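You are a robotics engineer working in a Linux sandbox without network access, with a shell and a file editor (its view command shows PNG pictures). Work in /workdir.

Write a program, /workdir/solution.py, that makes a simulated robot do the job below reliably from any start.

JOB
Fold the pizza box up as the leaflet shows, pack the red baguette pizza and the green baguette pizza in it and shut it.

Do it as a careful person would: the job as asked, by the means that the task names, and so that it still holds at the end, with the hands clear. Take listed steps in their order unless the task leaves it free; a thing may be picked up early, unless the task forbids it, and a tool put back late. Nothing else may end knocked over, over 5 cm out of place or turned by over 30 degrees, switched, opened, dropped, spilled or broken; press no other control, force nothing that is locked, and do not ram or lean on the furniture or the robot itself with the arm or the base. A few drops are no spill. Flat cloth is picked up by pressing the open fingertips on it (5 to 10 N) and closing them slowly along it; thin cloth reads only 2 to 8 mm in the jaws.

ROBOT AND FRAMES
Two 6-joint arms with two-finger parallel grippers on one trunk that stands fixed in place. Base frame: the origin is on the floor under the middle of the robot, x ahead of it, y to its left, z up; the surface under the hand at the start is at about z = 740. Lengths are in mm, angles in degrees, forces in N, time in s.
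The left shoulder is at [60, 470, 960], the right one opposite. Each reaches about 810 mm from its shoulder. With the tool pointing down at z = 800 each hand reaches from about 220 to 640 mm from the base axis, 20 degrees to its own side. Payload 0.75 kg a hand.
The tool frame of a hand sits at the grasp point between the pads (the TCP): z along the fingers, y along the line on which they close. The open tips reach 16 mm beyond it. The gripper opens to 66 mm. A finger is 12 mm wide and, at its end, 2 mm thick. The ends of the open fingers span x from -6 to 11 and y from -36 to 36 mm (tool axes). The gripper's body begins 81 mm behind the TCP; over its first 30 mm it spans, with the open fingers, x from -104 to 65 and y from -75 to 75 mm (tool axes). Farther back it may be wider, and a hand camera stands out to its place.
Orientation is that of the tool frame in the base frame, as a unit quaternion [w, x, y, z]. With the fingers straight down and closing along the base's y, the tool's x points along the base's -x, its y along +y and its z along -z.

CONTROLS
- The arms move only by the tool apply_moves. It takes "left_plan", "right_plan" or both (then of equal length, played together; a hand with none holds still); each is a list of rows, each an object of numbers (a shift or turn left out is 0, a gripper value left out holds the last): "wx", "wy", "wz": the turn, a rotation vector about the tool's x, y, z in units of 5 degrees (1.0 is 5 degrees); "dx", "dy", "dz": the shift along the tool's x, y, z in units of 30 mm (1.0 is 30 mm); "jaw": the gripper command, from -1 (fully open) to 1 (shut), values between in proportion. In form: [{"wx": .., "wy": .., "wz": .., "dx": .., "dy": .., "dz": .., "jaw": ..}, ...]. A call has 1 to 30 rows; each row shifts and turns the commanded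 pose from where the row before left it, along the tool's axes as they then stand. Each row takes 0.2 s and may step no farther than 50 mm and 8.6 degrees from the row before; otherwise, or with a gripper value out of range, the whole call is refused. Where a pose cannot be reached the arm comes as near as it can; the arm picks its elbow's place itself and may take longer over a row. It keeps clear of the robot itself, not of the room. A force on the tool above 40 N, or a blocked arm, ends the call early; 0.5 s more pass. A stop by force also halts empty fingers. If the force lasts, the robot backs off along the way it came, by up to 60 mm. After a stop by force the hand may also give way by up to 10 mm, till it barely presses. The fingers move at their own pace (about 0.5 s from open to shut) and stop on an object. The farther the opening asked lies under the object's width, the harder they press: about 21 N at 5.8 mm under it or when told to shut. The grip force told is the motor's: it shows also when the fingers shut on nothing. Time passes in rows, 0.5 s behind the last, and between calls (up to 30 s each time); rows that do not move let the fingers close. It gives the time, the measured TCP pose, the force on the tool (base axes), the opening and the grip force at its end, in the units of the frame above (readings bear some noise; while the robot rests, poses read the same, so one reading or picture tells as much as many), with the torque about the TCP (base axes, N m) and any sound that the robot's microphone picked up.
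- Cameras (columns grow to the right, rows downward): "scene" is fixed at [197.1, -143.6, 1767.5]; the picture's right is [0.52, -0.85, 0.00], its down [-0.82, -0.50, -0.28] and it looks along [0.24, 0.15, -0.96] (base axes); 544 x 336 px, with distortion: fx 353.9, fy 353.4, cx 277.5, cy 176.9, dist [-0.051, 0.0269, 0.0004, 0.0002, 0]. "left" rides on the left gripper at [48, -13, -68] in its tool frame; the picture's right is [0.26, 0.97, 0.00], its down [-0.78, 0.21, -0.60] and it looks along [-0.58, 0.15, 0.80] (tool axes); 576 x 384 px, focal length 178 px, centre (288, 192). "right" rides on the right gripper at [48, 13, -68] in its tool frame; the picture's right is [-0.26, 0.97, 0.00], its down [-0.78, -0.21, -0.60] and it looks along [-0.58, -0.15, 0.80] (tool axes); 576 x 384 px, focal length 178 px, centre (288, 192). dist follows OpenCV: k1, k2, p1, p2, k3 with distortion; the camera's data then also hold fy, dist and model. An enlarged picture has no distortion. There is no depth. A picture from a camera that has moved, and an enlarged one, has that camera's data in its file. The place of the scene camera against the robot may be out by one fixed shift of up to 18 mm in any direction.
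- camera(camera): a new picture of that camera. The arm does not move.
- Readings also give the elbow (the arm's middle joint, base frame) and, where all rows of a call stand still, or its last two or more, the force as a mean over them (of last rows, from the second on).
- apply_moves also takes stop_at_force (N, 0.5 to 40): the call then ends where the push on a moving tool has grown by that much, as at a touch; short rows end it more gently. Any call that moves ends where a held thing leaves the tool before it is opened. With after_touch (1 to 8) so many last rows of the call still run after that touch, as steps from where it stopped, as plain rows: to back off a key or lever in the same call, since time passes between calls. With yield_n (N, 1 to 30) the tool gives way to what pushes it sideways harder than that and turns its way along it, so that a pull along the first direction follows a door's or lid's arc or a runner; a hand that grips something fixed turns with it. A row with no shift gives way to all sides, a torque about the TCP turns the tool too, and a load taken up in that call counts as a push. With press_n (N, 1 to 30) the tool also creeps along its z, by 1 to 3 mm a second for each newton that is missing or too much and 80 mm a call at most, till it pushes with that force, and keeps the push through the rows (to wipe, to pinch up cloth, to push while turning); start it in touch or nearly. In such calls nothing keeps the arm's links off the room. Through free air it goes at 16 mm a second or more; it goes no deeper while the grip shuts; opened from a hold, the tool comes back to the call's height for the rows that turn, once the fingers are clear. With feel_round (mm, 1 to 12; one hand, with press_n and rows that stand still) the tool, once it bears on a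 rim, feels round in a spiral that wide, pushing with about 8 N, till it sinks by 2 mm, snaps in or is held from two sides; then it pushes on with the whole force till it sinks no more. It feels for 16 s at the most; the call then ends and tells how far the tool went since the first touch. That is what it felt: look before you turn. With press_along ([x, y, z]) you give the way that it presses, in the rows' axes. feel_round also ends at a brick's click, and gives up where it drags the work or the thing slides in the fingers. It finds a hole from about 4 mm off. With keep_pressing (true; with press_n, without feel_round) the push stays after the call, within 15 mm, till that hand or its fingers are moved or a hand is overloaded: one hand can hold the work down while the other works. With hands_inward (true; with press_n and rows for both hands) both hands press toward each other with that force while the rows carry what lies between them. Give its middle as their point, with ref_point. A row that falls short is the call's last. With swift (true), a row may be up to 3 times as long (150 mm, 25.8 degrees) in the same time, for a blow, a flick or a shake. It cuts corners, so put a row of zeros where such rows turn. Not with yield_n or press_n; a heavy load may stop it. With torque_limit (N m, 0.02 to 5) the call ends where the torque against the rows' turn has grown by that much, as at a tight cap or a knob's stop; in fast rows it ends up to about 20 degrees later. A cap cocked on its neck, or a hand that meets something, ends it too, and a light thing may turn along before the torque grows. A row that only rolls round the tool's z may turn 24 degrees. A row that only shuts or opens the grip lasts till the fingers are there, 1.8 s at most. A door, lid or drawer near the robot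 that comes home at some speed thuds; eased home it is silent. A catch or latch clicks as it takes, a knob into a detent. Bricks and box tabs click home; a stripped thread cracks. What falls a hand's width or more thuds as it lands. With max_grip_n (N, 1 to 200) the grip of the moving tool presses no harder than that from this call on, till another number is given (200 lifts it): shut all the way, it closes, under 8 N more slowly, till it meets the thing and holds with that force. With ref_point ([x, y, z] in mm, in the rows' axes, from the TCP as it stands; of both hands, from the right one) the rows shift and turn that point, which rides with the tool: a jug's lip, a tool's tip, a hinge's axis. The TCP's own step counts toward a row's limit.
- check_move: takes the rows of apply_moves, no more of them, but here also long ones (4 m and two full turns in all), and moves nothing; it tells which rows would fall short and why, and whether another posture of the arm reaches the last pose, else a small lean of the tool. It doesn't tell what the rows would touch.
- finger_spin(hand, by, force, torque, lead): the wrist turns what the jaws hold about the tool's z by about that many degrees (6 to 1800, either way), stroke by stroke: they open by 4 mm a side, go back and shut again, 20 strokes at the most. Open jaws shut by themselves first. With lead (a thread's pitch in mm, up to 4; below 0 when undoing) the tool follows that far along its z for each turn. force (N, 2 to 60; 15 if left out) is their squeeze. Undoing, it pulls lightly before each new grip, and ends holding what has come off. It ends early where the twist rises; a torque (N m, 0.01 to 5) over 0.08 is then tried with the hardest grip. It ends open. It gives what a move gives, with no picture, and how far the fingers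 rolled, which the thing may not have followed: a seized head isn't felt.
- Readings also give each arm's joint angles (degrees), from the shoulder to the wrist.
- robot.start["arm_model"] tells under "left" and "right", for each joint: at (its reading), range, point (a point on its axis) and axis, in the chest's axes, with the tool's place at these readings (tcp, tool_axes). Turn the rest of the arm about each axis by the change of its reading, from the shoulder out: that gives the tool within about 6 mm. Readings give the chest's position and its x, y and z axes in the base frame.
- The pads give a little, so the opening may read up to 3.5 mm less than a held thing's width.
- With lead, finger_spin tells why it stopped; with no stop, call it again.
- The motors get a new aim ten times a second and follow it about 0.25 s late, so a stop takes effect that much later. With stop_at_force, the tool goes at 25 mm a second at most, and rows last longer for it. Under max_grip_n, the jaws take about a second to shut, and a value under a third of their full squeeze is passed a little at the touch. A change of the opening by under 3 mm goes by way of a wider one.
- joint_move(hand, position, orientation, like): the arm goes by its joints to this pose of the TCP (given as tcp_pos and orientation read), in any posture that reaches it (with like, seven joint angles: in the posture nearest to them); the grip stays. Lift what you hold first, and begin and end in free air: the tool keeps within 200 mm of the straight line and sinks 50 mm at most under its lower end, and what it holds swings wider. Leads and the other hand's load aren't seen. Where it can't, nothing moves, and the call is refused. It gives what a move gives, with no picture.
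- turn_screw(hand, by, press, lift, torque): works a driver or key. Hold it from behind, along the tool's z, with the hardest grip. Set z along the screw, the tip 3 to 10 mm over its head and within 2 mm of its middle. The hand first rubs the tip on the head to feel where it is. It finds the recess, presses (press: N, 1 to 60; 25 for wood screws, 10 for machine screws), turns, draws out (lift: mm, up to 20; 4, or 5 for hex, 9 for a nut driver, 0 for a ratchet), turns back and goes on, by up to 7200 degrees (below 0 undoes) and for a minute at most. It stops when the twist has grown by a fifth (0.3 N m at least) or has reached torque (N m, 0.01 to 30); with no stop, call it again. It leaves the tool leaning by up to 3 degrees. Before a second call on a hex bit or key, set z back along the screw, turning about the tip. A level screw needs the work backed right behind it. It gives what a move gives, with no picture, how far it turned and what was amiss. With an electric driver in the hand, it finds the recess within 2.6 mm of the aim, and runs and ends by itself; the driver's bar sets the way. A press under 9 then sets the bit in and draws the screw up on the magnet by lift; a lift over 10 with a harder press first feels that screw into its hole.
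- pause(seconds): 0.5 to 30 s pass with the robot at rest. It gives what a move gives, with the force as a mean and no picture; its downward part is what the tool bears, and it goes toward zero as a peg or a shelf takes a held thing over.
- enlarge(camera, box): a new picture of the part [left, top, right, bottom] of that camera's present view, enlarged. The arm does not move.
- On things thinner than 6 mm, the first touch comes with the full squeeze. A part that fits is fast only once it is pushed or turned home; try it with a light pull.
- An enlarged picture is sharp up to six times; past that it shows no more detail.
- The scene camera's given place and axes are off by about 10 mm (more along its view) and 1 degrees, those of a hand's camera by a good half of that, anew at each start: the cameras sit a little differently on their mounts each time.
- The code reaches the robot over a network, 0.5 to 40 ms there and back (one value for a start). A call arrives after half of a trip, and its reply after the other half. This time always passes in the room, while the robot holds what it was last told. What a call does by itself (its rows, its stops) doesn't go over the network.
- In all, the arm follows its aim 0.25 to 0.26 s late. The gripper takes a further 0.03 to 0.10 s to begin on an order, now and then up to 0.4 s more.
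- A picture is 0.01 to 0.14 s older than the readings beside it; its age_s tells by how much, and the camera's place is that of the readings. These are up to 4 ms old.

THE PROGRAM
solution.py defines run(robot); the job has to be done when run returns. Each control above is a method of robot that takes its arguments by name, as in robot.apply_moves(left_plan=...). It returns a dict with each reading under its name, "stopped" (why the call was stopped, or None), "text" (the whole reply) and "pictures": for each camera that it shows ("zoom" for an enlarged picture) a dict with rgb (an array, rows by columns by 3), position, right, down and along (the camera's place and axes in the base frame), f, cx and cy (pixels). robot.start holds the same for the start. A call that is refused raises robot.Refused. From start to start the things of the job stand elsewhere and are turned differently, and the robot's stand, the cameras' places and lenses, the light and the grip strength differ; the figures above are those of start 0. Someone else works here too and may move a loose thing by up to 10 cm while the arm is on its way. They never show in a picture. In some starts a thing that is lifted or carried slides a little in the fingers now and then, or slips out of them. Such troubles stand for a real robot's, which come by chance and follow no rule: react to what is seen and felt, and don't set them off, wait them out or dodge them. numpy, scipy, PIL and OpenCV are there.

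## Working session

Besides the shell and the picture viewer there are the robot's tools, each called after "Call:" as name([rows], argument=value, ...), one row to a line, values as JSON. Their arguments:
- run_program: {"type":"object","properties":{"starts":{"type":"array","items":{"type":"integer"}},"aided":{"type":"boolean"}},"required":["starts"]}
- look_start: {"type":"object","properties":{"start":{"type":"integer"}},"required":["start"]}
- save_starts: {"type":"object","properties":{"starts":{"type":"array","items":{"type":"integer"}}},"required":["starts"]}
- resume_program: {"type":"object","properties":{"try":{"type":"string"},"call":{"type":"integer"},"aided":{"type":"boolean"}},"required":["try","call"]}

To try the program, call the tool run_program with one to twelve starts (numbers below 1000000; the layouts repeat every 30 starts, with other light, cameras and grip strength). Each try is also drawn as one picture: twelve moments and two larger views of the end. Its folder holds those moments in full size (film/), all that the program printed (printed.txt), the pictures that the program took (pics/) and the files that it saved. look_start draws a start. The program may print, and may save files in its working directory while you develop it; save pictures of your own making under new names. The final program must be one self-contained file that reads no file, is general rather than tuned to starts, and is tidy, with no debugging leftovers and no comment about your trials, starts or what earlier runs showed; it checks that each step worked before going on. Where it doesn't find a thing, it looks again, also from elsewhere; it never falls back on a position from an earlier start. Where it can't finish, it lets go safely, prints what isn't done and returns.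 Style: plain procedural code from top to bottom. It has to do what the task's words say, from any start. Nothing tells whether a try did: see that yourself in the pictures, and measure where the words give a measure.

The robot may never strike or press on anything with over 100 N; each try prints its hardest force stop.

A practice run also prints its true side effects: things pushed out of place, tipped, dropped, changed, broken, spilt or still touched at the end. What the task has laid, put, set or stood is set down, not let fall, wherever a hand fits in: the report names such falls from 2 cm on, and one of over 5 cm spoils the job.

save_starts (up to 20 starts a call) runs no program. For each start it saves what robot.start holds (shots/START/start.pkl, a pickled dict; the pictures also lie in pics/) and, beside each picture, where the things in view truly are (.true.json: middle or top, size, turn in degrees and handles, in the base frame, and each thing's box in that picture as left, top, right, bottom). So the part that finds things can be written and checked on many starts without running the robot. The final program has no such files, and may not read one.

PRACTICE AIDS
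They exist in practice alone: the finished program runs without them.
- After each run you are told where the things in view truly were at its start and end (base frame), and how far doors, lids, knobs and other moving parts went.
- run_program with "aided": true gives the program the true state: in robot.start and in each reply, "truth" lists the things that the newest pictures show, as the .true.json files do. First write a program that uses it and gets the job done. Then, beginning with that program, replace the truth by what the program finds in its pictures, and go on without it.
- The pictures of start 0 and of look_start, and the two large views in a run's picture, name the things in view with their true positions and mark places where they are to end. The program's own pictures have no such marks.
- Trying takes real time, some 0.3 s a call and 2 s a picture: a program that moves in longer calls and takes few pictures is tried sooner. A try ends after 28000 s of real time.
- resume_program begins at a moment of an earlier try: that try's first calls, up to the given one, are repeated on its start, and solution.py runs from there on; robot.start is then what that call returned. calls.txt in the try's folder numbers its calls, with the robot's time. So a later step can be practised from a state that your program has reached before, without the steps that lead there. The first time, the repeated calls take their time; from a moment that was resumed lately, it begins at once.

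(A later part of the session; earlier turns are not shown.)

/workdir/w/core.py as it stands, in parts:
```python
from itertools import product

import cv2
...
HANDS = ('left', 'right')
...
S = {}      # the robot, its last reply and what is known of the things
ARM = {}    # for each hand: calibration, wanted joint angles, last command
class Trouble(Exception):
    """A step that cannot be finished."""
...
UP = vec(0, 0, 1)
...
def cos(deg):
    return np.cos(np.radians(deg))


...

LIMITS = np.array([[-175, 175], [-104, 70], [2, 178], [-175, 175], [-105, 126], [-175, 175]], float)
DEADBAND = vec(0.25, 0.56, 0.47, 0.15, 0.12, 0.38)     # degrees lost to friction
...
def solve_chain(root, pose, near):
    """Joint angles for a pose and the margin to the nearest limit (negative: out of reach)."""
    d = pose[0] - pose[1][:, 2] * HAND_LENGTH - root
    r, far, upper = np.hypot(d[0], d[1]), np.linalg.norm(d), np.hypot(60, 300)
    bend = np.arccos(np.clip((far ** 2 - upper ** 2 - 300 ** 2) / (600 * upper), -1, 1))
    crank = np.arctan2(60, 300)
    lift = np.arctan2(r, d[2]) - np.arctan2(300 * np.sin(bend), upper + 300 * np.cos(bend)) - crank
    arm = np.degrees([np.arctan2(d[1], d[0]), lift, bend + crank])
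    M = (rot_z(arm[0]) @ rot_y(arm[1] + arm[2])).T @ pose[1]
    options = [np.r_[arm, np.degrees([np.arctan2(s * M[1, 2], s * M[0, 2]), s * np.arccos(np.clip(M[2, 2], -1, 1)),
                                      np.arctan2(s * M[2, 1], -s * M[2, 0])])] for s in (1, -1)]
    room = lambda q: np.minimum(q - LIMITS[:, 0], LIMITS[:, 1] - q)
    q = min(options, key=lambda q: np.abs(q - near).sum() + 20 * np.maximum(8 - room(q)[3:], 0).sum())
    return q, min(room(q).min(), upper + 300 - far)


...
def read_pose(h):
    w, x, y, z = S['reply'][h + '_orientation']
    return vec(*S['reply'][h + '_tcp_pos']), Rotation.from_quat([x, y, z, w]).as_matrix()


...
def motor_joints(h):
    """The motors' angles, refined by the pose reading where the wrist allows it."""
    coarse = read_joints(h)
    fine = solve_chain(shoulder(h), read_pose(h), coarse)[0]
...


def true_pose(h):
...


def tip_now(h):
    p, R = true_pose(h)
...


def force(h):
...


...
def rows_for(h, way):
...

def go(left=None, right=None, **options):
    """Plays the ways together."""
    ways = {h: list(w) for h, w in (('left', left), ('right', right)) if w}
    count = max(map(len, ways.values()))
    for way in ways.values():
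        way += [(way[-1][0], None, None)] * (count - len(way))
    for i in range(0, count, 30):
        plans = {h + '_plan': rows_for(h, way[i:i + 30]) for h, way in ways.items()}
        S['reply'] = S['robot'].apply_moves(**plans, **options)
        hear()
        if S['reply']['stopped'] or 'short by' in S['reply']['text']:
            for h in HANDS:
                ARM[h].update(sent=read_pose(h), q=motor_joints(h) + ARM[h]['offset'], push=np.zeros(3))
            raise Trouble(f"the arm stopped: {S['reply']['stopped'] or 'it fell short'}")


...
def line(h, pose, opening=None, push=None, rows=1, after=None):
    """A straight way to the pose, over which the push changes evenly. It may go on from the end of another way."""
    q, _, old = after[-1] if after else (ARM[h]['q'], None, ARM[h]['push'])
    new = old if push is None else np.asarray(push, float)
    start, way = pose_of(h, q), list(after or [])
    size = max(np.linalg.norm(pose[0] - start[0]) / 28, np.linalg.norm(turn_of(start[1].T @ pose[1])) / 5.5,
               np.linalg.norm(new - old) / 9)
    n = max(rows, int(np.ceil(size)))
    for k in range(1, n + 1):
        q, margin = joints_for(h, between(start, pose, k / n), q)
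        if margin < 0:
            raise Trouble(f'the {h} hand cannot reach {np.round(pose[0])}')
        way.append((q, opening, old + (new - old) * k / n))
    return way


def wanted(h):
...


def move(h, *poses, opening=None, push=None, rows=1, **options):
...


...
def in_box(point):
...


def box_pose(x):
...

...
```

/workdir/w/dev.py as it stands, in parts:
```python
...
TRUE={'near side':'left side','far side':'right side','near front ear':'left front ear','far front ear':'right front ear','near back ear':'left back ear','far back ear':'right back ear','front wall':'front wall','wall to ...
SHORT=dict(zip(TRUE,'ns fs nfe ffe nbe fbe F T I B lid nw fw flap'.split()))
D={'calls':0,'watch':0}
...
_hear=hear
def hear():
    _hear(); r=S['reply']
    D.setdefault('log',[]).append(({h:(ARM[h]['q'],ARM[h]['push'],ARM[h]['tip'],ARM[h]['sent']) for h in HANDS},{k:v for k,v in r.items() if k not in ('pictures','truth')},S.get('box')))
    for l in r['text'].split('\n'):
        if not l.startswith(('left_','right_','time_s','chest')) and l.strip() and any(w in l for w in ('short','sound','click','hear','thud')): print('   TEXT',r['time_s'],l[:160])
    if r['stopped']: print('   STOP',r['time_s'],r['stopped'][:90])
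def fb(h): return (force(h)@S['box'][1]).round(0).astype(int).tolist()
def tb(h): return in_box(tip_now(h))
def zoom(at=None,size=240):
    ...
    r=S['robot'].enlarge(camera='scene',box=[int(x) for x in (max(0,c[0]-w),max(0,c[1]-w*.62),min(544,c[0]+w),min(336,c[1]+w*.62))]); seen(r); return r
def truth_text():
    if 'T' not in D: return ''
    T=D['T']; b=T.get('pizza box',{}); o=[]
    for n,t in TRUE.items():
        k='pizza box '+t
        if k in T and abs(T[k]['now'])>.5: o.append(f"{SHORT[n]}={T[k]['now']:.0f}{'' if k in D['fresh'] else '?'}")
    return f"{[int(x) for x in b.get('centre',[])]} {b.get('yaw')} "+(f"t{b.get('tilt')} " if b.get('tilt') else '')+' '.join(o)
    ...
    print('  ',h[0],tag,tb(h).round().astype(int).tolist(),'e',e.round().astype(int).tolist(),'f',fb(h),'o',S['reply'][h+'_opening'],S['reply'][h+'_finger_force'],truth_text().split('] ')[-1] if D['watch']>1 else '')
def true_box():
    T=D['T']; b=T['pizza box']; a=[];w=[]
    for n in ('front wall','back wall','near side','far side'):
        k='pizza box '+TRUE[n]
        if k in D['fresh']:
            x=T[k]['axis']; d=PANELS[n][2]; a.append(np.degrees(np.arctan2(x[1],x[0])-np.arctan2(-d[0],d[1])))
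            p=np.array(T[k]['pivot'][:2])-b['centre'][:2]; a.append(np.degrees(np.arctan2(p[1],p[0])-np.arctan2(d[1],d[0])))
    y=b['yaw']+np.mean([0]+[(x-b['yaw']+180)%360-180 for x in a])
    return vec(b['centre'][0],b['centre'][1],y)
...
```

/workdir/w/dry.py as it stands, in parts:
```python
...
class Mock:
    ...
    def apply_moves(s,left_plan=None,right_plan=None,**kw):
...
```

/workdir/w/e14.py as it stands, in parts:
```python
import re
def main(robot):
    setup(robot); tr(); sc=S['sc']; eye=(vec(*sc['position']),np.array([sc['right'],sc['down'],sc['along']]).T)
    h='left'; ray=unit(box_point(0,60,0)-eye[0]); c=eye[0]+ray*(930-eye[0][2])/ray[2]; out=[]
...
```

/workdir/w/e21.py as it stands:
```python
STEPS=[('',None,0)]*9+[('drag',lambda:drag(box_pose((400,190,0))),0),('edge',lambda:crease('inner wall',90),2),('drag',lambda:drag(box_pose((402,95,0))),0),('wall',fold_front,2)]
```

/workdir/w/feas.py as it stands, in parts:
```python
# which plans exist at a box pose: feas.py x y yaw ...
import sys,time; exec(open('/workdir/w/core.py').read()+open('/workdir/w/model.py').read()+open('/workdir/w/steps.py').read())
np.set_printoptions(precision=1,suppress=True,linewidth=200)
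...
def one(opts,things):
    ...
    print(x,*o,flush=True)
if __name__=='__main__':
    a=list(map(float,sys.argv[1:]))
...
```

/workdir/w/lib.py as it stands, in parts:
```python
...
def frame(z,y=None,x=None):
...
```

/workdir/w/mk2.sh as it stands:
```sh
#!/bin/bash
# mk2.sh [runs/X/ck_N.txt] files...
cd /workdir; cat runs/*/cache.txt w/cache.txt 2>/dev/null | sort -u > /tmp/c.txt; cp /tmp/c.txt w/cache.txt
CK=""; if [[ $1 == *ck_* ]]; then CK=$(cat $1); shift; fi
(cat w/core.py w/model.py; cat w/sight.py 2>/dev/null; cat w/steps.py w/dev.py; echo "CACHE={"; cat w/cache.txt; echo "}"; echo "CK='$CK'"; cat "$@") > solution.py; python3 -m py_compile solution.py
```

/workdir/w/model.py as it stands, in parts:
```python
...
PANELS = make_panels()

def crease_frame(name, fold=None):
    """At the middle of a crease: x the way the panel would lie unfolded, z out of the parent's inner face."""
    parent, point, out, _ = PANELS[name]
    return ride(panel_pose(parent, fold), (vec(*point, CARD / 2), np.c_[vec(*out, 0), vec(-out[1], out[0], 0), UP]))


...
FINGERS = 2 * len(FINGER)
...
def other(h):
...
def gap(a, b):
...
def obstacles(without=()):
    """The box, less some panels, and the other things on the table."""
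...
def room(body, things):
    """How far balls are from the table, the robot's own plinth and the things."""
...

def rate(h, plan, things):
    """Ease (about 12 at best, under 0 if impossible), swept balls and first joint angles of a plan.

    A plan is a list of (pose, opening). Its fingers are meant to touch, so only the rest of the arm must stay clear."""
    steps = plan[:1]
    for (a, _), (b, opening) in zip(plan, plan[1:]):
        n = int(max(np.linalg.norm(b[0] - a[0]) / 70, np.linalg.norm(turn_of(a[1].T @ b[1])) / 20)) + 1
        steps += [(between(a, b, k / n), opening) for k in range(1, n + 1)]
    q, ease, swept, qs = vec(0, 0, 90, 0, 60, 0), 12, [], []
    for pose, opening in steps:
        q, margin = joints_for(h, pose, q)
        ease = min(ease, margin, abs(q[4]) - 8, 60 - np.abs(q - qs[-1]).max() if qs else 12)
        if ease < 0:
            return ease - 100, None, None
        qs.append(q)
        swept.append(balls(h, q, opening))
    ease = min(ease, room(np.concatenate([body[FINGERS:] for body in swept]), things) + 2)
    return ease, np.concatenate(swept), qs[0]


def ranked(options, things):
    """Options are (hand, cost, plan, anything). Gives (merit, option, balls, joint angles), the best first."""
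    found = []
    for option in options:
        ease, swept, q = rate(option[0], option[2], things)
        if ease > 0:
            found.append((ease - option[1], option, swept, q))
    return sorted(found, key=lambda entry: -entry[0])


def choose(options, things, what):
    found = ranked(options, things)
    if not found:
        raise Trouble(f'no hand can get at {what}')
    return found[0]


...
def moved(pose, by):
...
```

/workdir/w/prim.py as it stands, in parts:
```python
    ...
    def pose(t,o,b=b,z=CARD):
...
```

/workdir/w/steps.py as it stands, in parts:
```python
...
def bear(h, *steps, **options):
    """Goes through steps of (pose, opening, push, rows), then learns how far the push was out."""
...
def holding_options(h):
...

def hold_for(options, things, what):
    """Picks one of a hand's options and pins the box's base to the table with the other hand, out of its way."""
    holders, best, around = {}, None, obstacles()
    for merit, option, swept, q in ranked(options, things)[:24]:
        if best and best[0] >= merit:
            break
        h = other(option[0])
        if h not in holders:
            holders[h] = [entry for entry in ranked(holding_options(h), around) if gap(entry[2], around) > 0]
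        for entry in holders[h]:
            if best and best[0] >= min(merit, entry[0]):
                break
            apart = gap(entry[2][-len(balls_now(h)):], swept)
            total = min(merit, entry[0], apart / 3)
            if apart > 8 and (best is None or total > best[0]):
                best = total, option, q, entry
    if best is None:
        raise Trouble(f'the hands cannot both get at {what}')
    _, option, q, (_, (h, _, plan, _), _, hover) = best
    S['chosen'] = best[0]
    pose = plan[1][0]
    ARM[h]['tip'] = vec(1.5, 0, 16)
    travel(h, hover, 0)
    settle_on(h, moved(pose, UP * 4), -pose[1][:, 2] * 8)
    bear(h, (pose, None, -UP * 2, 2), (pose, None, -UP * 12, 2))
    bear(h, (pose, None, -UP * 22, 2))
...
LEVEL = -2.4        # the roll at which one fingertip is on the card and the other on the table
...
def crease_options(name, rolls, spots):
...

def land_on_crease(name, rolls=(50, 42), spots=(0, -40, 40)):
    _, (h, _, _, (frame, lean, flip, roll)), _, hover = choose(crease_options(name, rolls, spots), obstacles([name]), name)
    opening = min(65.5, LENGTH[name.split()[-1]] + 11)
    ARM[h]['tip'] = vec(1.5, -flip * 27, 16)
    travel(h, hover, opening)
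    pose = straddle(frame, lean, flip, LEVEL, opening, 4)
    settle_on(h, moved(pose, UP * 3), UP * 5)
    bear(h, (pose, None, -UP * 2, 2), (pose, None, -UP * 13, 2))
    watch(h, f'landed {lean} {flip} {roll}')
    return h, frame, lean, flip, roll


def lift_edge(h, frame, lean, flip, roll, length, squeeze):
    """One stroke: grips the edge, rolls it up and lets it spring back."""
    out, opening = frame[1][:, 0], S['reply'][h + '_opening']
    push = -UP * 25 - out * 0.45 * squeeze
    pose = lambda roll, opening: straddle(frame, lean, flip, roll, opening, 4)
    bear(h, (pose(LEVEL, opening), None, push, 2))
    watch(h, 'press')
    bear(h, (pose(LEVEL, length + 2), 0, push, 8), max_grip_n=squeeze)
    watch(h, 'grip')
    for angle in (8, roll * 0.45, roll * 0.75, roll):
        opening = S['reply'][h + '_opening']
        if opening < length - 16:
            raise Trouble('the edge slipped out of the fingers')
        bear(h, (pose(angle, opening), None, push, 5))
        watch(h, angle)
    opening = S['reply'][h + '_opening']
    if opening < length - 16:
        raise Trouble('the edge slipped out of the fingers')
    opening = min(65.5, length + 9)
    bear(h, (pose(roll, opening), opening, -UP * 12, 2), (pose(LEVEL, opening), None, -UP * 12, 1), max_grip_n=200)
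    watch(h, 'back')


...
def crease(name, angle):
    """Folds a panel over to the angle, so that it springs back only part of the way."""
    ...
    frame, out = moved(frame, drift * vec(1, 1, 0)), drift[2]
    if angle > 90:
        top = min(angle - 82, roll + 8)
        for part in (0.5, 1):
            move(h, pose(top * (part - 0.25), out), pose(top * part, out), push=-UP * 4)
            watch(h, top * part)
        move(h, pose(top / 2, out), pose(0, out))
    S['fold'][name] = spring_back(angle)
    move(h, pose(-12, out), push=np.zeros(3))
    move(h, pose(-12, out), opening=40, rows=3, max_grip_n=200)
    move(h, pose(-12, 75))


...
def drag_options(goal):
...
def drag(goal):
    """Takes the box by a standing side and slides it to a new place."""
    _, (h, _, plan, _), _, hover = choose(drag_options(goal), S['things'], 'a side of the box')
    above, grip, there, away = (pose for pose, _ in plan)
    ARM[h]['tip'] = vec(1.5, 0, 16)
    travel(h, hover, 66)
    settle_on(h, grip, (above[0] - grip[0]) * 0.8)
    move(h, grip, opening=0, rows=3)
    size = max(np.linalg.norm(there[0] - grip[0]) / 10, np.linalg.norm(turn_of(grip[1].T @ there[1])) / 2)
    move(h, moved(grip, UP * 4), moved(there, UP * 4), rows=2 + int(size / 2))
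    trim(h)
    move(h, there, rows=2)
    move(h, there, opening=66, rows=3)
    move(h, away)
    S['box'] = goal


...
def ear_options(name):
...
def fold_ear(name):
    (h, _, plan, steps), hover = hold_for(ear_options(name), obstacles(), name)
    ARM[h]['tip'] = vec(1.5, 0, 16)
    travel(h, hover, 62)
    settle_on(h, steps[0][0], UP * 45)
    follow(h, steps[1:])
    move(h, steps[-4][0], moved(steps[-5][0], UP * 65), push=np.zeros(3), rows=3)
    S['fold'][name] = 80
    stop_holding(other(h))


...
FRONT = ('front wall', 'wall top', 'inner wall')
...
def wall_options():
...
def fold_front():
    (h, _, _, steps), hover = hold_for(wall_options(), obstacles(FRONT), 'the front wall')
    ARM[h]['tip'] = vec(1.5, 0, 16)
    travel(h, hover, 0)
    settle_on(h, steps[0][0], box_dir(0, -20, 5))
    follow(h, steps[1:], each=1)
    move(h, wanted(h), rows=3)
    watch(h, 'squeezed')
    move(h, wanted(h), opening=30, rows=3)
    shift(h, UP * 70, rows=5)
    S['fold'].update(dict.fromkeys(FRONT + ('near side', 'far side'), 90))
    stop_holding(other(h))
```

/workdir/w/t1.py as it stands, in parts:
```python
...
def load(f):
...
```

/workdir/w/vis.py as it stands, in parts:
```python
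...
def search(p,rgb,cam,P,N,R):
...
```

Call:
resume_program(try="042_start22", call=219, aided=true)

```text
start 22: the program ran to its end; ended at 400 s after 49 calls; force stops 0; side effects: pizza box inner is still touched; picture: runs/044_start22/film.png
truly, at the start (base frame, mm): pizza box middle [382.0, 96.0, 741.0], turned 2.0 degrees; red baguette pizza middle [612.0, -184.0, 761.0], turned -52.0 degrees; pizza box inside top [382.0, 98.0, 743.0], turned 2.0 degrees; green baguette pizza middle [573.0, -129.0, 761.0], turned -57.0 degrees; pizza box left back ear middle [260.0, 215.0, 741.0], turned to 0.0 degrees (shut 90.0, open 0.0); pizza box left side middle [264.0, 92.0, 741.0], turned to -0.0 degrees (shut 90.0, open 0.0); pizza box back wall middle [378.0, 219.0, 741.0], turned to -0.0 degrees (shut 90.0, open 0.0); pizza box left lid wing middle [267.0, 337.0, 741.0], turned to 0.0 degrees (shut 90.0, open 0.0); pizza box lid middle [375.0, 337.0, 741.0], turned to 0.0 degrees (shut 90.0, open 0.0); pizza box right back ear middle [496.0, 222.0, 741.0], turned to 0.0 degrees (shut 90.0, open 0.0); pizza box right side middle [500.0, 99.0, 741.0], turned to 0.0 degrees (shut 90.0, open 0.0); pizza box left front ear middle [267.0, -30.0, 741.0], turned to -0.0 degrees (shut 90.0, open 0.0); pizza box front wall middle [385.0, -27.0, 741.0], turned to -0.0 degrees (shut 90.0, open 0.0); pizza box wall top middle [386.0, -57.0, 741.0], turned to -0.0 degrees (shut 90.0, open 0.0); pizza box right lid wing middle [483.0, 344.0, 741.0], turned to 0.0 degrees (shut 90.0, open 0.0); pizza box inner wall middle [387.0, -87.0, 741.0], turned to -0.0 degrees (shut 90.0, open 0.0)
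truly, at the end (base frame, mm): pizza box middle [397.0, 208.0, 742.0], turned 2.0 degrees; red baguette pizza middle [612.0, -184.0, 761.0], turned -52.0 degrees; pizza box inside top [397.0, 210.0, 744.0], turned 2.0 degrees; green baguette pizza middle [573.0, -129.0, 761.0], turned -57.0 degrees; pizza box inner wall middle [402.0, 34.0, 765.0], turned to 39.6 degrees (shut 90.0, open 0.0); pizza box wall top middle [401.0, 55.0, 746.0], turned to 4.1 degrees (shut 90.0, open 0.0); pizza box front wall middle [400.0, 85.0, 744.0], turned to 2.4 degrees (shut 90.0, open 0.0); pizza box right front ear middle [482.0, 116.0, 781.0], turned to 86.1 degrees (shut 90.0, open 0.0); pizza box left side middle [296.0, 205.0, 767.0], turned to 69.0 degrees (shut 90.0, open 0.0); pizza box right side middle [503.0, 211.0, 764.0], turned to 55.6 degrees (shut 90.0, open 0.0); red napkin middle [386.0, -402.0, 757.0], its own corners [[403.0, -472.0, 741.0], [484.0, -377.0, 764.0], [423.0, -279.0, 741.0], [307.0, -412.0, 741.0]], 34% lying open; pizza box left back ear middle [320.0, 301.0, 777.0], turned to 85.8 degrees (shut 90.0, open 0.0); serving board middle [593.0, -157.0, 746.0], turned -55.0 degrees; pizza box right back ear middle [476.0, 307.0, 780.0], turned to 83.9 degrees (shut 90.0, open 0.0); pizza box back wall middle [393.0, 331.0, 741.0], turned to 0.4 degrees (shut 90.0, open 0.0); yellow dish cloth middle [614.0, -403.0, 754.0], its own corners [[714.0, -404.0, 751.0], [663.0, -365.0, 741.0], [511.0, -377.0, 741.0], [633.0, -517.0, 742.0]], 37% lying open
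truly, parts that move: pizza box left back ear turns from 90 (shut) to 0 (open) degrees: 0 at the start, 0 to 86.5 on the way, 85.8 at the end; pizza box left side turns from 90 (shut) to 0 (open) degrees: -0 at the start, -0 to 89.6 on the way, 69 at the end; pizza box back wall turns from 90 (shut) to 0 (open) degrees: -0 at the start, -0.2 to 0.4 on the way, 0.4 at the end; pizza box left lid wing turns from 90 (shut) to 0 (open) degrees: 0 at the start, 0 to 0.4 on the way, 0.4 at the end; pizza box lid turns from 90 (shut) to 0 (open) degrees: 0 at the start, 0 to 0.1 on the way, 0.1 at the end; pizza box right back ear turns from 90 (shut) to 0 (open) degrees: 0 at the start, 0 to 84.6 on the way, 83.9 at the end; pizza box right side turns from 90 (shut) to 0 (open) degrees: 0 at the start, 0 to 55.6 on the way, 55.6 at the end; pizza box left front ear turns from 90 (shut) to 0 (open) degrees: -0 at the start, -0 to 105.7 on the way, 87.2 at the end
LOOK drag 229 [399, 192, 742] 0.0 ns=70 fs=56 nfe=-1? ffe=-1? nbe=86 fbe=84 T=-1? I=7?
  [ck step 10 call 230]
   l landed 0 -1 42 [-40, -155, 3] e [-1, -2, 0] f [-2, 7, 18] o 62.1 0.0 0.0 ns=70 fs=56 nfe=88 ffe=87 nbe=86 fbe=84 T=-1 I=7
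   l press [-40, -155, 3] e [-1, -2, 0] f [-1, -7, 28] o 63.7 2.0 0.0 ns=70 fs=56 nfe=88 ffe=87 nbe=86 fbe=84 T=-1 I=7
   l grip [-39, -145, 3] e [-2, -7, 0] f [0, -11, 20] o 49.3 16.8 -1.0 ns=70 fs=56 nfe=87 ffe=86 nbe=86 fbe=84 T=-1 I=9
   l 8 [-39, -142, 3] e [-2, -8, 0] f [1, -10, 24] o 48.9 16.2 0.0 ns=70 fs=56 nfe=87 ffe=86 nbe=86 fbe=84 T=-1 I=18
   l 18.900000000000002 [-38, -142, 4] e [-2, -8, -1] f [0, -8, 28] o 48.9 15.9 0.0 ns=70 fs=56 nfe=87 ffe=86 nbe=86 fbe=84 I=28
   l 31.5 [-38, -141, 4] e [-2, -9, -1] f [-2, -3, 29] o 48.9 16.0 0.0 ns=70 fs=56 nfe=91 ffe=86 nbe=86 fbe=84 T=1 I=41
   l 42 [-32, -138, 5] e [-8, -12, -2] f [-1, -2, 33] o 46.8 17.1 3.0 ns=78 fs=56 nfe=106 ffe=86 nbe=86 fbe=84 T=2 I=51
   l back [-30, -140, 4] e [-11, -16, -1] f [-1, 2, 8] o 60.6 0.0 3.0 ns=70 fs=56 nfe=88 ffe=86 nbe=86 fbe=84 I=22
   l press [-30, -140, 4] e [-11, -16, -1] f [-1, -2, 24] o 60.6 0.0 3.0 ns=70 fs=56 nfe=88 ffe=86 nbe=86 fbe=84 I=22
   l grip [-31, -138, 4] e [-10, -14, 0] f [4, -11, 17] o 46.9 11.1 3.0 ns=70 fs=56 nfe=87 ffe=86 nbe=86 fbe=84 T=-1 I=17
   l 8 [-32, -135, 3] e [-9, -14, 0] f [2, -7, 26] o 46.9 10.7 2.0 ns=70 fs=56 nfe=87 ffe=86 nbe=86 fbe=84 T=-1 I=28
   l 18.900000000000002 [-32, -135, 3] e [-9, -14, -1] f [-1, -4, 27] o 46.9 11.8 2.0 ns=70 fs=56 nfe=87 ffe=86 nbe=86 fbe=84 T=-1 I=38
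   l 31.5 [-31, -134, 3] e [-9, -15, 0] f [-4, 2, 32] o 46.9 11.2 2.0 ns=70 fs=56 nfe=90 ffe=86 nbe=86 fbe=84 I=51
   l 42 [-27, -131, 3] e [-12, -17, -1] f [0, 2, 30] o 46.6 12.9 5.0 ns=73 fs=56 nfe=100 ffe=86 nbe=86 fbe=84 T=3 I=59
   l back [-27, -139, 4] e [-14, -17, -1] f [-1, 2, 8] o 60.7 0.2 5.0 ns=69 fs=56 nfe=88 ffe=86 nbe=86 fbe=84 I=27
   l 28.736125000000005 [-27, -161, 4] e [1, 2, 0] f [3, -5, 2] o 44.7 2.1 3.0 ns=69 fs=56 nfe=88 ffe=86 nbe=86 fbe=84 I=29
   STOP 399.7 stopped in row 2 (left hand): the held thing left the tool; the commanded pose is now the 
EXC Trouble('the arm stopped: stopped in row 2 (left hand): the held thing left the tool; the commanded pose is now the measured one') [('<lambda>', 1128), ('crease', 895), ('move', 252), ('go', 205)]
[397, 208, 742] 2.0 ns=69 fs=56 nfe=87 ffe=86 nbe=86 fbe=84 F=2 T=4 I=40
```

```bash
cd /workdir && python3 - <<'EOF'
import pickle
L=pickle.load(open('runs/044_start22/log.pkl','rb'))
for a,r,b in L[-2:]: print(r['text'][:900]); print('---')
import glob
for f in sorted(glob.glob('runs/*/log.pkl')):
    try: L=pickle.load(open(f,'rb'))
    except Exception: continue
    for i,e in enumerate(L or []):
        try: r=e[1]
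        except Exception: continue
        if isinstance(r,dict) and r.get('stopped'):
            p=L[i-1][1]
            print(f,r['stopped'][:150]); print('   ',[(p[h+'_tcp_pos'],r[h+'_tcp_pos'],p[h+'_ft_force'],r[h+'_ft_force']) for h in ('left','right')])
EOF
```

```text
time_s: 398.3
left_tcp_pos: [373.0, 32.3, 760.3]
left_orientation: [-0.009, -0.009, 1.0, 0.002]
left_ft_force: [3.0, -4.8, 1.5]
left_wrist_torque: [0.07, -0.03, 0.06]
left_opening: 44.7
left_finger_force: 2.1
left_joint angles: [54.2, 52.2, 0.0, 64.9, 0.9, 63.7, 54.8]
left_elbow: [218.9, 248.3, 1094.4]
right_tcp_pos: [335.1, -431.4, 999.8]
right_orientation: [0.023, -0.025, 0.999, -0.013]
right_ft_force: [0.2, 0.4, -0.9]
right_wrist_torque: [0.01, 0.01, 0.01]
right_opening: 65.9
right_finger_force: 0.0
right_joint angles: [9.3, -15.6, 0.0, 118.2, -1.9, 75.0, 6.9]
right_elbow: [37.8, -472.5, 1263.4]
left joints allow a turn about the tool's z of: [230.0, -120.0]
chest position: [0.1, 0.1, 960.0]
chest axes: [[1.0, 0.0, 0.0], [0.0, 1.0, 0.0], [0.0, 0.0, 1.0]]
---
time_s: 399.7
left_tcp_pos: [374.2, 32.4, 770.1]
left_orientation: [-0.01, -0.01, 1.0, 0.003]
left_ft_force: [-0.4, 1.4, 0.1]
left_wrist_torque: [-0.01, -0.04, -0.01]
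left_opening: 30.4
left_finger_force: 1.3
left_joint angles: [54.0, 51.5, 0.0, 64.2, 1.0, 65.3, 54.7]
left_elbow: [220.5, 250.1, 1097.2]
right_tcp_pos: [335.1, -431.4, 999.8]
right_orientation: [0.023, -0.025, 0.999, -0.013]
right_ft_force: [0.6, 0.7, 0.6]
right_wrist_torque: [-0.01, 0.01, 0.01]
right_opening: 65.9
right_finger_force: 0.0
right_joint angles: [9.3, -15.6, 0.0, 118.2, -1.9, 75.0, 6.9]
right_elbow: [37.8, -472.5, 1263.4]
left joints allow a turn about the tool's z of: [230.0, -120.0]
chest position: [0.1, 0.1, 960.0]
chest axes: [[1.0, 0.0, 0.0], [0.0, 1.0, 0.0], [0.0, 0.0, 1.0]]
stopped in row 2 (left hand): the held thing left the tool; the commanded pose is now the measured one
---
runs/022_start22/log.pkl stopped in row 3 (right hand): the force on the tool passed its limit at 40 N (the readings are from after the stop); the commanded pose is now the me
    [([343.6, 68.5, 759.8], [343.6, 68.2, 760.1], [1.5, -4.3, 20.0], [-1.8, 1.9, 4.8]), ([259.1, -58.2, 769.7], [262.0, -54.7, 770.0], [-1.9, -2.8, 5.5], [-0.9, -0.9, 2.8])]
runs/027_start22/log.pkl stopped in row 2 (left hand): the force on the tool passed its limit at 43 N (the readings are from after the stop); the commanded pose is now the mea
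    [([345.9, 53.5, 762.5], [347.6, 53.3, 763.5], [-4.5, 11.8, 34.9], [0.0, 0.1, 0.0]), ([265.5, -25.5, 763.4], [265.8, -24.2, 763.8], [-1.4, -8.7, 4.6], [0.9, 0.2, 0.0])]
runs/036_start23/log.pkl stopped in row 2 (left hand): the force on the tool passed its limit at 42 N (the readings are from after the stop); the commanded pose is now the mea
    [([443.6, 136.2, 778.7], [444.9, 136.0, 781.9], [5.3, 6.5, 28.2], [-0.8, -0.9, 5.4]), ([330.9, -430.5, 1003.0], [331.0, -430.5, 1003.0], [1.4, 0.1, -0.2], [1.4, 0.6, 0.5])]
runs/039_start22/log.pkl stopped in row 3 (left hand): the held thing left the tool; the commanded pose is now the measured one
    [([289.1, 126.6, 773.5], [299.3, 127.4, 775.0], [-4.7, 7.3, 20.5], [-1.1, 0.9, 0.2]), ([335.6, -430.2, 1003.0], [335.6, -430.2, 1003.0], [0.0, -0.4, -0.2], [0.0, 0.7, 0.8])]
runs/044_start22/log.pkl stopped in row 2 (left hand): the held thing left the tool; the commanded pose is now the measured one
    [([373.0, 32.3, 760.3], [374.2, 32.4, 770.1], [3.0, -4.8, 1.5], [-0.4, 1.4, 0.1]), ([335.1, -431.4, 999.8], [335.1, -431.4, 999.8], [0.2, 0.4, -0.9], [0.6, 0.7, 0.6])]
```

```bash
cd /workdir
python3 - <<'EOF'
s=open('w/core.py').read()
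a=s.index("def go(left"); b=s.index("def hear():")
s=s[:a]+'''def go(left=None, right=None, carrying=False, **options):
    """Plays the ways together. Card that slides out from between the fingers is no reason to stop."""
    ways = {h: list(w) for h, w in (('left', left), ('right', right)) if w}
    count, done = max(map(len, ways.values())), 0
    for way in ways.values():
        way += [(way[-1][0], None, None)] * (count - len(way))
    while done < count:
        plans = {h + '_plan': rows_for(h, way[done:done + 30]) for h, way in ways.items()}
        S['reply'] = S['robot'].apply_moves(**plans, **options)
        hear()
        stop = S['reply']['stopped'] or ''
        if 'left the tool' in stop and not carrying:
            done += int(re.search(r'row (\\d+)', stop).group(1)) - 1
            for h in HANDS:
                if h in ways or -force(h) @ ARM[h]['push'] <= 0.6 * ARM[h]['push'] @ ARM[h]['push']:
                    ARM[h]['sent'] = read_pose(h)
                    ways.setdefault(h, [(ARM[h]['q'], None, None)] * count)
        elif stop or 'short by' in S['reply']['text']:
            for h in HANDS:
                ARM[h].update(sent=read_pose(h), q=motor_joints(h) + ARM[h]['offset'], push=np.zeros(3))
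            raise Trouble(f"the arm stopped: {stop or 'it fell short'}")
        else:
            done += 30


'''+s[b:]
s=s.replace("from itertools import product\n","import re\nfrom itertools import product\n")
open('w/core.py','w').write(s)
s=open('w/model.py').read()
s=s.replace('''def rate(h, plan, things):
    """Ease (about 12 at best, under 0 if impossible), swept balls and first joint angles of a plan.

    A plan is a list of (pose, opening). Its fingers are meant to touch, so only the rest of the arm must stay clear."""''','''def rate(h, plan, things, spared):
    """Ease (about 12 at best, under 0 if impossible), swept balls and first joint angles of a plan.

    A plan is a list of (pose, opening). The arm must stay clear of the things, the fingers only of the spared ones."""''')
s=s.replace('''    ease = min(ease, room(np.concatenate([body[FINGERS:] for body in swept]), things) + 2)
''','''    ease = min(ease, room(np.concatenate([body[FINGERS:] for body in swept]), things) + 2,
               gap(np.concatenate([body[:FINGERS] for body in swept]), spared) + 4)
''')
s=s.replace('''def ranked(options, things):
    """Options are (hand, cost, plan, anything). Gives (merit, option, balls, joint angles), the best first."""
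    found = []
    for option in options:
        ease, swept, q = rate(option[0], option[2], things)''','''def ranked(options, moving=(), touched=()):
    """Options are (hand, cost, plan, anything). Gives (merit, option, balls, joint angles), the best first."""
    found, things, spared = [], obstacles(moving), obstacles((*moving, *touched))
    for option in options:
        ease, swept, q = rate(option[0], option[2], things, spared)''')
s=s.replace('''def choose(options, things, what):
    found = ranked(options, things)
    if not found:
        raise Trouble(f'no hand can get at {what}')''','''def choose(options, moving, touched=()):
    found = ranked(options, moving, touched)
    if not found:
        raise Trouble(f'no hand can get at the {moving[0]}')''')
open('w/model.py','w').write(s)
s=open('w/steps.py').read()
s=s.replace("def hold_for(options, things, what):","def hold_for(options, moving, touched=()):")
s=s.replace("""    holders, best, around = {}, None, obstacles()
    for merit, option, swept, q in ranked(options, things)[:24]:""","""    holders, best = {}, None
    for merit, option, swept, q in ranked(options, moving, touched)[:24]:""")
s=s.replace("holders[h] = [entry for entry in ranked(holding_options(h), around) if gap(entry[2], around) > 0]","holders[h] = ranked(holding_options(h))")
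s=s.replace("cannot both get at {what}","cannot both get at the {moving[0]}")
s=s.replace("choose(crease_options(name, rolls, spots), obstacles([name]), name)","choose(crease_options(name, rolls, spots), family(name))")
s=s.replace("def land_on_crease(name, rolls=(50, 42), spots=(0, -40, 40)):","def land_on_crease(name, rolls=(50, 42), spots=(0, -20, 20, -40, 40)):")
s=s.replace("choose(drag_options(goal), S['things'], 'a side of the box')","choose(drag_options(goal), list(PANELS))")
s=s.replace("hold_for(ear_options(name), obstacles(), name)","hold_for(ear_options(name), [name], [PANELS[name][0]])")
s=s.replace("hold_for(wall_options(), obstacles(FRONT), 'the front wall')","hold_for(wall_options(), FRONT, ['near front ear', 'far front ear'])")
open('w/steps.py','w').write(s)
s=open('w/model.py').read()
s=s.replace('''def crease_frame(name''','''def family(name):
    """A panel and those that hang on it."""
    return [name] + [n for child in PANELS if PANELS[child][0] == name for n in family(child)]


def crease_frame(name''')
open('w/model.py','w').write(s)
f=open('w/feas.py').read()
a=f.index('def one'); b=f.index("if __name__")
f=f[:a]+'''def one(opts,*m):
    r=ranked(opts,*m); return f"{r[0][1][0][0]}{r[0][0]:.0f}" if r else '--'
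def two(opts,*m):
    try: hold_for(opts,*m)
    except Done as e: return f"{other(str(e))[0]}{S['chosen']:.0f}"
    except Trouble: return '--'+one(opts,*m)
cr=lambda n:one(crease_options(n,(50,42),(0,-20,20,-40,40)),family(n))
def feas(x):
    S['box']=box_pose(x); F=S['fold']=dict.fromkeys(PANELS,0.); o=[]
    for n in ('far side','near side'): o.append(n[0]+'s:'+cr(n)); F[n]=68
    for n in ('far back ear','near back ear','far front ear','near front ear'): o.append(n[0]+n.split()[1][0]+':'+two(list(ear_options(n)),[n],[PANELS[n][0]])); F[n]=88
    o.append('edge:'+cr('inner wall')); F['inner wall']=43
    o.append('wall:'+two(list(wall_options()),FRONT,['near front ear','far front ear']))
    F.update({'front wall':90,'wall top':90,'inner wall':90,'near side':88,'far side':88})
    for n in ('far wing','near wing','flap'): o.append(n[:3]+':'+cr(n)); F[n]=60
    print(x,*o,flush=True)
'''+f[b:]
open('w/feas.py','w').write(f)
d=open('w/dev.py').read()
a=d.index("def truth_text"); b=d.index("def true_box")
d=d[:a]+'''def truth_text(changed=False):
    if 'T' not in D: return ''
    T=D['T']; b=T.get('pizza box',{}); o=[]; last=D.setdefault('shown',{})
    for n,t in TRUE.items():
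        k='pizza box '+t
        if k in T and (abs(T[k]['now']-last.get(n,0))>1.5 if changed else abs(T[k]['now'])>1.5): o.append(f"{SHORT[n]}={T[k]['now']:.0f}{'' if k in D['fresh'] else '?'}"); last[n]=T[k]['now']
    return ('' if changed else f"{[int(x) for x in b.get('centre',[])]} {b.get('yaw')} ")+(f"t{b.get('tilt')} " if b.get('tilt') else '')+' '.join(o)
def ints(x): return ','.join(str(int(round(v))) for v in x)
def watch(h,tag=''):
    if not D['watch']: return
    if D['watch']>1: zoom(tip_now(h),170)
    e=in_box(wanted(h)[0])-in_box(true_pose(h)[0])
    print(' ',h[0],tag if isinstance(tag,str) else round(tag),ints(tb(h)),'e',ints(e),'f',ints(fb(h)),'o',ints((S['reply'][h+'_opening'],S['reply'][h+'_finger_force'])),truth_text(True) if D['watch']>1 else '')
'''+d[b:]
open('w/dev.py','w').write(d)
EOF
python3 w/feas.py 406 104 0 400 60 0 400 150 0 400 190 0 400 220 0; w/mk2.sh runs/044_start22/ck_230.txt w/e21.py
```

```text
[406.0, 104.0, 0.0] fs:l6 ns:l7 fb:l11 nb:l10 ff:r7 nf:r11 edge:-- wall:r8 far:l7 nea:l10 fla:l10
[400.0, 60.0, 0.0] fs:l-1 ns:l6 fb:l11 nb:l10 ff:r10 nf:r10 edge:r2 wall:r11 far:l7 nea:l10 fla:l10
[400.0, 150.0, 0.0] fs:l10 ns:l10 fb:l10 nb:l10 ff:r1 nf:r11 edge:l-6 wall:r2 far:l6 nea:l9 fla:l10
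[400.0, 190.0, 0.0] fs:l10 ns:l10 fb:l8 nb:l8 ff:---- nf:r9 edge:l6 wall:---- far:l3 nea:l8 fla:l10
[400.0, 220.0, 0.0] fs:l9 ns:l10 fb:l4 nb:l4 ff:--l2 nf:r5 edge:l11 wall:--l5 far:l-1 nea:l8 fla:l10
9.219075441360474
```

Call:
resume_program(try="044_start22", call=230, aided=true)

```text
start 22: the program ran to its end; ended at 382 s after 19 calls; force stops 1, the hardest at 40 N; side effects: none; picture: runs/045_start22/film.png
truly, at the start (base frame, mm): pizza box middle [382.0, 96.0, 741.0], turned 2.0 degrees; red baguette pizza middle [612.0, -184.0, 761.0], turned -52.0 degrees; pizza box inside top [382.0, 98.0, 743.0], turned 2.0 degrees; green baguette pizza middle [573.0, -129.0, 761.0], turned -57.0 degrees; pizza box left back ear middle [260.0, 215.0, 741.0], turned to 0.0 degrees (shut 90.0, open 0.0); pizza box left side middle [264.0, 92.0, 741.0], turned to -0.0 degrees (shut 90.0, open 0.0); pizza box back wall middle [378.0, 219.0, 741.0], turned to -0.0 degrees (shut 90.0, open 0.0); pizza box left lid wing middle [267.0, 337.0, 741.0], turned to 0.0 degrees (shut 90.0, open 0.0); pizza box lid middle [375.0, 337.0, 741.0], turned to 0.0 degrees (shut 90.0, open 0.0); pizza box right back ear middle [496.0, 222.0, 741.0], turned to 0.0 degrees (shut 90.0, open 0.0); pizza box right side middle [500.0, 99.0, 741.0], turned to 0.0 degrees (shut 90.0, open 0.0); pizza box left front ear middle [267.0, -30.0, 741.0], turned to -0.0 degrees (shut 90.0, open 0.0); pizza box front wall middle [385.0, -27.0, 741.0], turned to -0.0 degrees (shut 90.0, open 0.0); pizza box wall top middle [386.0, -57.0, 741.0], turned to -0.0 degrees (shut 90.0, open 0.0); pizza box right lid wing middle [483.0, 344.0, 741.0], turned to 0.0 degrees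 (shut 90.0, open 0.0); pizza box inner wall middle [387.0, -87.0, 741.0], turned to -0.0 degrees (shut 90.0, open 0.0)
truly, at the end (base frame, mm): pizza box middle [400.0, 198.0, 742.0], turned -1.0 degrees; red baguette pizza middle [612.0, -184.0, 761.0], turned -52.0 degrees; pizza box inside top [400.0, 200.0, 743.0], turned -1.0 degrees; green baguette pizza middle [573.0, -129.0, 761.0], turned -57.0 degrees; pizza box inner wall middle [398.0, 18.0, 752.0], turned to 25.2 degrees (shut 90.0, open 0.0); pizza box wall top middle [398.0, 45.0, 742.0], turned to -0.4 degrees (shut 90.0, open 0.0); pizza box front wall middle [398.0, 75.0, 742.0], turned to -0.1 degrees (shut 90.0, open 0.0); pizza box left front ear middle [325.0, 105.0, 777.0], turned to 87.4 degrees (shut 90.0, open 0.0); pizza box right front ear middle [481.0, 103.0, 780.0], turned to 86.5 degrees (shut 90.0, open 0.0); pizza box left side middle [299.0, 199.0, 767.0], turned to 69.7 degrees (shut 90.0, open 0.0); pizza box right side middle [506.0, 197.0, 764.0], turned to 55.5 degrees (shut 90.0, open 0.0); red napkin middle [386.0, -402.0, 757.0], its own corners [[403.0, -472.0, 741.0], [484.0, -377.0, 764.0], [423.0, -279.0, 741.0], [307.0, -412.0, 741.0]], 34% lying open; pizza box left back ear middle [327.0, 294.0, 777.0], turned to 86.2 degrees (shut 90.0, open 0.0); pizza box right back ear middle [483.0, 294.0, 780.0], turned to 84.3 degrees (shut 90.0, open 0.0); serving board middle [593.0, -157.0, 746.0], turned -55.0 degrees; pizza box back wall middle [401.0, 322.0, 741.0], turned to 0.0 degrees (shut 90.0, open 0.0)
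truly, parts that move: pizza box left back ear turns from 90 (shut) to 0 (open) degrees: 0 at the start, 0 to 86.5 on the way, 86.2 at the end; pizza box left side turns from 90 (shut) to 0 (open) degrees: -0 at the start, -0 to 89.6 on the way, 69.7 at the end; pizza box back wall turns from 90 (shut) to 0 (open) degrees: -0 at the start, -0.2 to 0.2 on the way, 0 at the end; pizza box left lid wing turns from 90 (shut) to 0 (open) degrees: 0 at the start, 0 to 0.4 on the way, 0.4 at the end; pizza box lid turns from 90 (shut) to 0 (open) degrees: 0 at the start, 0 to 0.1 on the way, 0.1 at the end; pizza box right back ear turns from 90 (shut) to 0 (open) degrees: 0 at the start, 0 to 84.6 on the way, 84.3 at the end; pizza box right side turns from 90 (shut) to 0 (open) degrees: 0 at the start, 0 to 55.5 on the way, 55.5 at the end; pizza box left front ear turns from 90 (shut) to 0 (open) degrees: -0 at the start, -0 to 87.6 on the way, 87.4 at the end
  l landed 0 -1 50 0,-156,3 e 0,-1,0 f -2,3,17 o 63,0 ns=70 fs=56 nfe=88 ffe=87 nbe=86 fbe=84 I=7
  l press 0,-156,3 e -1,-1,0 f 0,-8,26 o 63,0 
  l grip 0,-150,3 e 0,-2,0 f 4,-14,20 o 54,16 
  l 8 0,-148,3 e 0,-4,1 f 1,-9,24 o 53,16 I=17
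  l 22 0,-148,3 e -1,-4,1 f -1,-6,27 o 52,20 T=5 I=29
  l 38 1,-147,2 e -1,-4,1 f 0,-7,25 o 47,16 T=2 I=46
  l 50 2,-147,2 e -1,-2,0 f -2,-8,28 o 47,16 I=59
   STOP 382.3 stopped in row 2 (left hand): the force on the tool passed its limit at 40 N (the readings
EXC Trouble('the arm stopped: stopped in row 2 (left hand): the force on the tool passed its limit at 40 N (the readings are from after the stop); the commanded pose is now the measured one') [('<lambda>', 1145), ('crease', 897), ('lift_edge', 883), ('bear', 756), ('go', 213)]
[400, 198, 742] -1.0 ns=70 fs=56 nfe=87 ffe=86 nbe=86 fbe=84 I=25
```

```bash
cd /workdir && python3 - <<'EOF'
s=open('w/steps.py').read()
s=s.replace("push = -UP * 25 - out * 0.45 * squeeze","push = -UP * (0.7 * squeeze + 11) - out * 0.4 * squeeze")
s=s.replace("""    opening = min(65.5, length + 9)
    bear(h, (pose(roll, opening), opening, -UP * 12, 2), (pose(LEVEL, opening), None, -UP * 12, 1), max_grip_n=200)""","""    wide, push = min(65.5, length + 9), -UP * 12
    bear(h, (pose(roll, opening), None, push, 1), (pose(roll, wide), None, push, 1), (pose(roll, wide), wide, push, 1),
         (pose(LEVEL, wide), None, push, 1), max_grip_n=200)""")
open('w/steps.py','w').write(s)
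EOF
w/mk2.sh runs/044_start22/ck_230.txt w/e21.py
```

```text
(no output)
```

Call:
resume_program(try="044_start22", call=230, aided=true)

```text
start 22: the program ran to its end; ended at 405 s after 44 calls; force stops 0; side effects: pizza box inner is still touched; picture: runs/046_start22/film.png
truly, at the start (base frame, mm): pizza box middle [382.0, 96.0, 741.0], turned 2.0 degrees; red baguette pizza middle [612.0, -184.0, 761.0], turned -52.0 degrees; pizza box inside top [382.0, 98.0, 743.0], turned 2.0 degrees; green baguette pizza middle [573.0, -129.0, 761.0], turned -57.0 degrees; pizza box left back ear middle [260.0, 215.0, 741.0], turned to 0.0 degrees (shut 90.0, open 0.0); pizza box left side middle [264.0, 92.0, 741.0], turned to -0.0 degrees (shut 90.0, open 0.0); pizza box back wall middle [378.0, 219.0, 741.0], turned to -0.0 degrees (shut 90.0, open 0.0); pizza box left lid wing middle [267.0, 337.0, 741.0], turned to 0.0 degrees (shut 90.0, open 0.0); pizza box lid middle [375.0, 337.0, 741.0], turned to 0.0 degrees (shut 90.0, open 0.0); pizza box right back ear middle [496.0, 222.0, 741.0], turned to 0.0 degrees (shut 90.0, open 0.0); pizza box right side middle [500.0, 99.0, 741.0], turned to 0.0 degrees (shut 90.0, open 0.0); pizza box left front ear middle [267.0, -30.0, 741.0], turned to -0.0 degrees (shut 90.0, open 0.0); pizza box front wall middle [385.0, -27.0, 741.0], turned to -0.0 degrees (shut 90.0, open 0.0); pizza box wall top middle [386.0, -57.0, 741.0], turned to -0.0 degrees (shut 90.0, open 0.0); pizza box right lid wing middle [483.0, 344.0, 741.0], turned to 0.0 degrees (shut 90.0, open 0.0); pizza box inner wall middle [387.0, -87.0, 741.0], turned to -0.0 degrees (shut 90.0, open 0.0)
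truly, at the end (base frame, mm): pizza box middle [398.0, 177.0, 742.0], turned -1.0 degrees; red baguette pizza middle [612.0, -184.0, 761.0], turned -52.0 degrees; pizza box inside top [398.0, 179.0, 743.0], turned -1.0 degrees; green baguette pizza middle [573.0, -129.0, 761.0], turned -57.0 degrees; pizza box inner wall middle [396.0, 21.0, 768.0], turned to 86.6 degrees (shut 90.0, open 0.0); pizza box wall top middle [396.0, 24.0, 742.0], turned to 4.2 degrees (shut 90.0, open 0.0); pizza box front wall middle [397.0, 54.0, 742.0], turned to 0.1 degrees (shut 90.0, open 0.0); pizza box right front ear middle [479.0, 81.0, 780.0], turned to 85.8 degrees (shut 90.0, open 0.0); pizza box left front ear middle [323.0, 83.0, 777.0], turned to 86.6 degrees (shut 90.0, open 0.0); pizza box right side middle [504.0, 176.0, 764.0], turned to 55.6 degrees (shut 90.0, open 0.0); pizza box left side middle [297.0, 179.0, 766.0], turned to 69.5 degrees (shut 90.0, open 0.0); red napkin middle [386.0, -402.0, 757.0], its own corners [[403.0, -472.0, 741.0], [484.0, -377.0, 764.0], [423.0, -279.0, 741.0], [307.0, -412.0, 741.0]], 34% lying open; serving board middle [593.0, -157.0, 746.0], turned -55.0 degrees; pizza box left back ear middle [325.0, 274.0, 777.0], turned to 85.4 degrees (shut 90.0, open 0.0); pizza box right back ear middle [481.0, 273.0, 780.0], turned to 83.5 degrees (shut 90.0, open 0.0); pizza box back wall middle [399.0, 301.0, 742.0], turned to -0.0 degrees (shut 90.0, open 0.0)
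truly, parts that move: pizza box left back ear turns from 90 (shut) to 0 (open) degrees: 0 at the start, 0 to 86.5 on the way, 85.4 at the end; pizza box left side turns from 90 (shut) to 0 (open) degrees: -0 at the start, -0 to 69.8 on the way, 69.5 at the end; pizza box back wall turns from 90 (shut) to 0 (open) degrees: -0 at the start, -0.1 to -0 on the way, -0 at the end; pizza box left lid wing turns from 90 (shut) to 0 (open) degrees: 0 at the start, 0 to 0.4 on the way, 0.4 at the end; pizza box lid turns from 90 (shut) to 0 (open) degrees: 0 at the start, 0 to 0.1 on the way, 0.1 at the end; pizza box right back ear turns from 90 (shut) to 0 (open) degrees: 0 at the start, 0 to 84.5 on the way, 83.5 at the end; pizza box right side turns from 90 (shut) to 0 (open) degrees: 0 at the start, 0 to 55.6 on the way, 55.6 at the end; pizza box left front ear turns from 90 (shut) to 0 (open) degrees: -0 at the start, -0 to 87.5 on the way, 86.6 at the end
  l landed 0 -1 50 1,-157,3 e -1,0,0 f -4,5,18 o 63,2 ns=70 fs=56 nfe=88 ffe=87 nbe=86 fbe=84 I=7
  l press 1,-157,3 e -1,-1,0 f -3,0,23 o 63,2 
  l grip 0,-149,3 e 0,-3,0 f 4,-15,23 o 54,18 
  l 8 0,-147,3 e -1,-6,1 f 1,-10,25 o 54,17 I=17
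  l 22 0,-146,3 e -1,-6,1 f 0,-6,27 o 53,15 T=5 I=29
  l 38 1,-146,3 e -1,-5,1 f -2,-10,25 o 50,14 I=46
  l 50 2,-146,2 e -2,-4,1 f -2,-4,28 o 47,17 T=1 I=58
  l back 2,-151,3 e -3,-5,0 f -1,2,11 o 60,0 T=-0 I=26
  l press 2,-151,3 e -3,-5,0 f -1,-2,21 o 61,0 
  l grip 2,-144,3 e -2,-8,0 f 2,-7,16 o 43,11 
  l 8 1,-140,3 e -2,-7,0 f 3,-9,19 o 42,12 I=36
  l 22 2,-140,1 e -2,-6,0 f 0,-4,21 o 42,12 I=50
  l 38 2,-140,0 e -2,-7,0 f -2,-3,24 o 41,12 T=1 I=66
  l 50 3,-140,-1 e -3,-7,0 f -4,0,29 o 40,12 I=78
  l back -1,-150,3 e 0,-6,0 f -1,1,9 o 61,1 I=60
  l 36 0,-172,3 e 0,4,1 f 3,-5,-1 o 41,0 
  l 42 0,-171,5 e 0,3,2 f 2,-3,-1 o 33,0 
  l 55 -1,-167,10 e 1,1,3 f 3,-4,-1 o 22,0 
  l shut 1,-169,10 e -2,1,-1 f -4,5,5 o 2,26 T=4 I=86
EXC Trouble('the left hand cannot reach [398.  15. 766.]') [('<lambda>', 1146), ('crease', 930), ('move', 261), ('line', 249)]
[398, 177, 742] -1.0 ns=70 fs=56 nfe=87 ffe=86 nbe=85 fbe=84 T=4 I=87
```

```bash
cd /workdir && python3 - <<'EOF'
s=open('w/core.py').read()
s=s.replace("LIMITS = np.array([[-175, 175], [-104, 70], [2, 178],","LIMITS = np.array([[-175, 175], [-104, 70], [18, 178],")
s=s.replace("    return q, min(room(q).min(), upper + 300 - far)\n","    return np.clip(q, *LIMITS.T), min(np.delete(room(q), 2).min(), (upper + 299 - far) / 2)\n")
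s=s.replace("        if margin < 0:\n            raise Trouble(f'the {h} hand cannot reach","        if margin < -8:\n            raise Trouble(f'the {h} hand cannot reach")
open('w/core.py','w').write(s)
s=open('w/steps.py').read()
s=s.replace("""    move(h, pose(-12, out), push=np.zeros(3))
    move(h, pose(-12, out), opening=40, rows=3, max_grip_n=200)
    move(h, pose(-12, 75))
""","""    aside = frame[1][:, 0] * max(0, length * cos(S['fold'][name]) - 26)
    move(h, moved(pose(0, out), aside), opening=66, push=np.zeros(3), rows=4, max_grip_n=200)
    move(h, moved(pose(0, 75), aside))
""")
open('w/steps.py','w').write(s)
EOF
w/mk2.sh runs/044_start22/ck_230.txt w/e21.py
```

```text
(no output)
```

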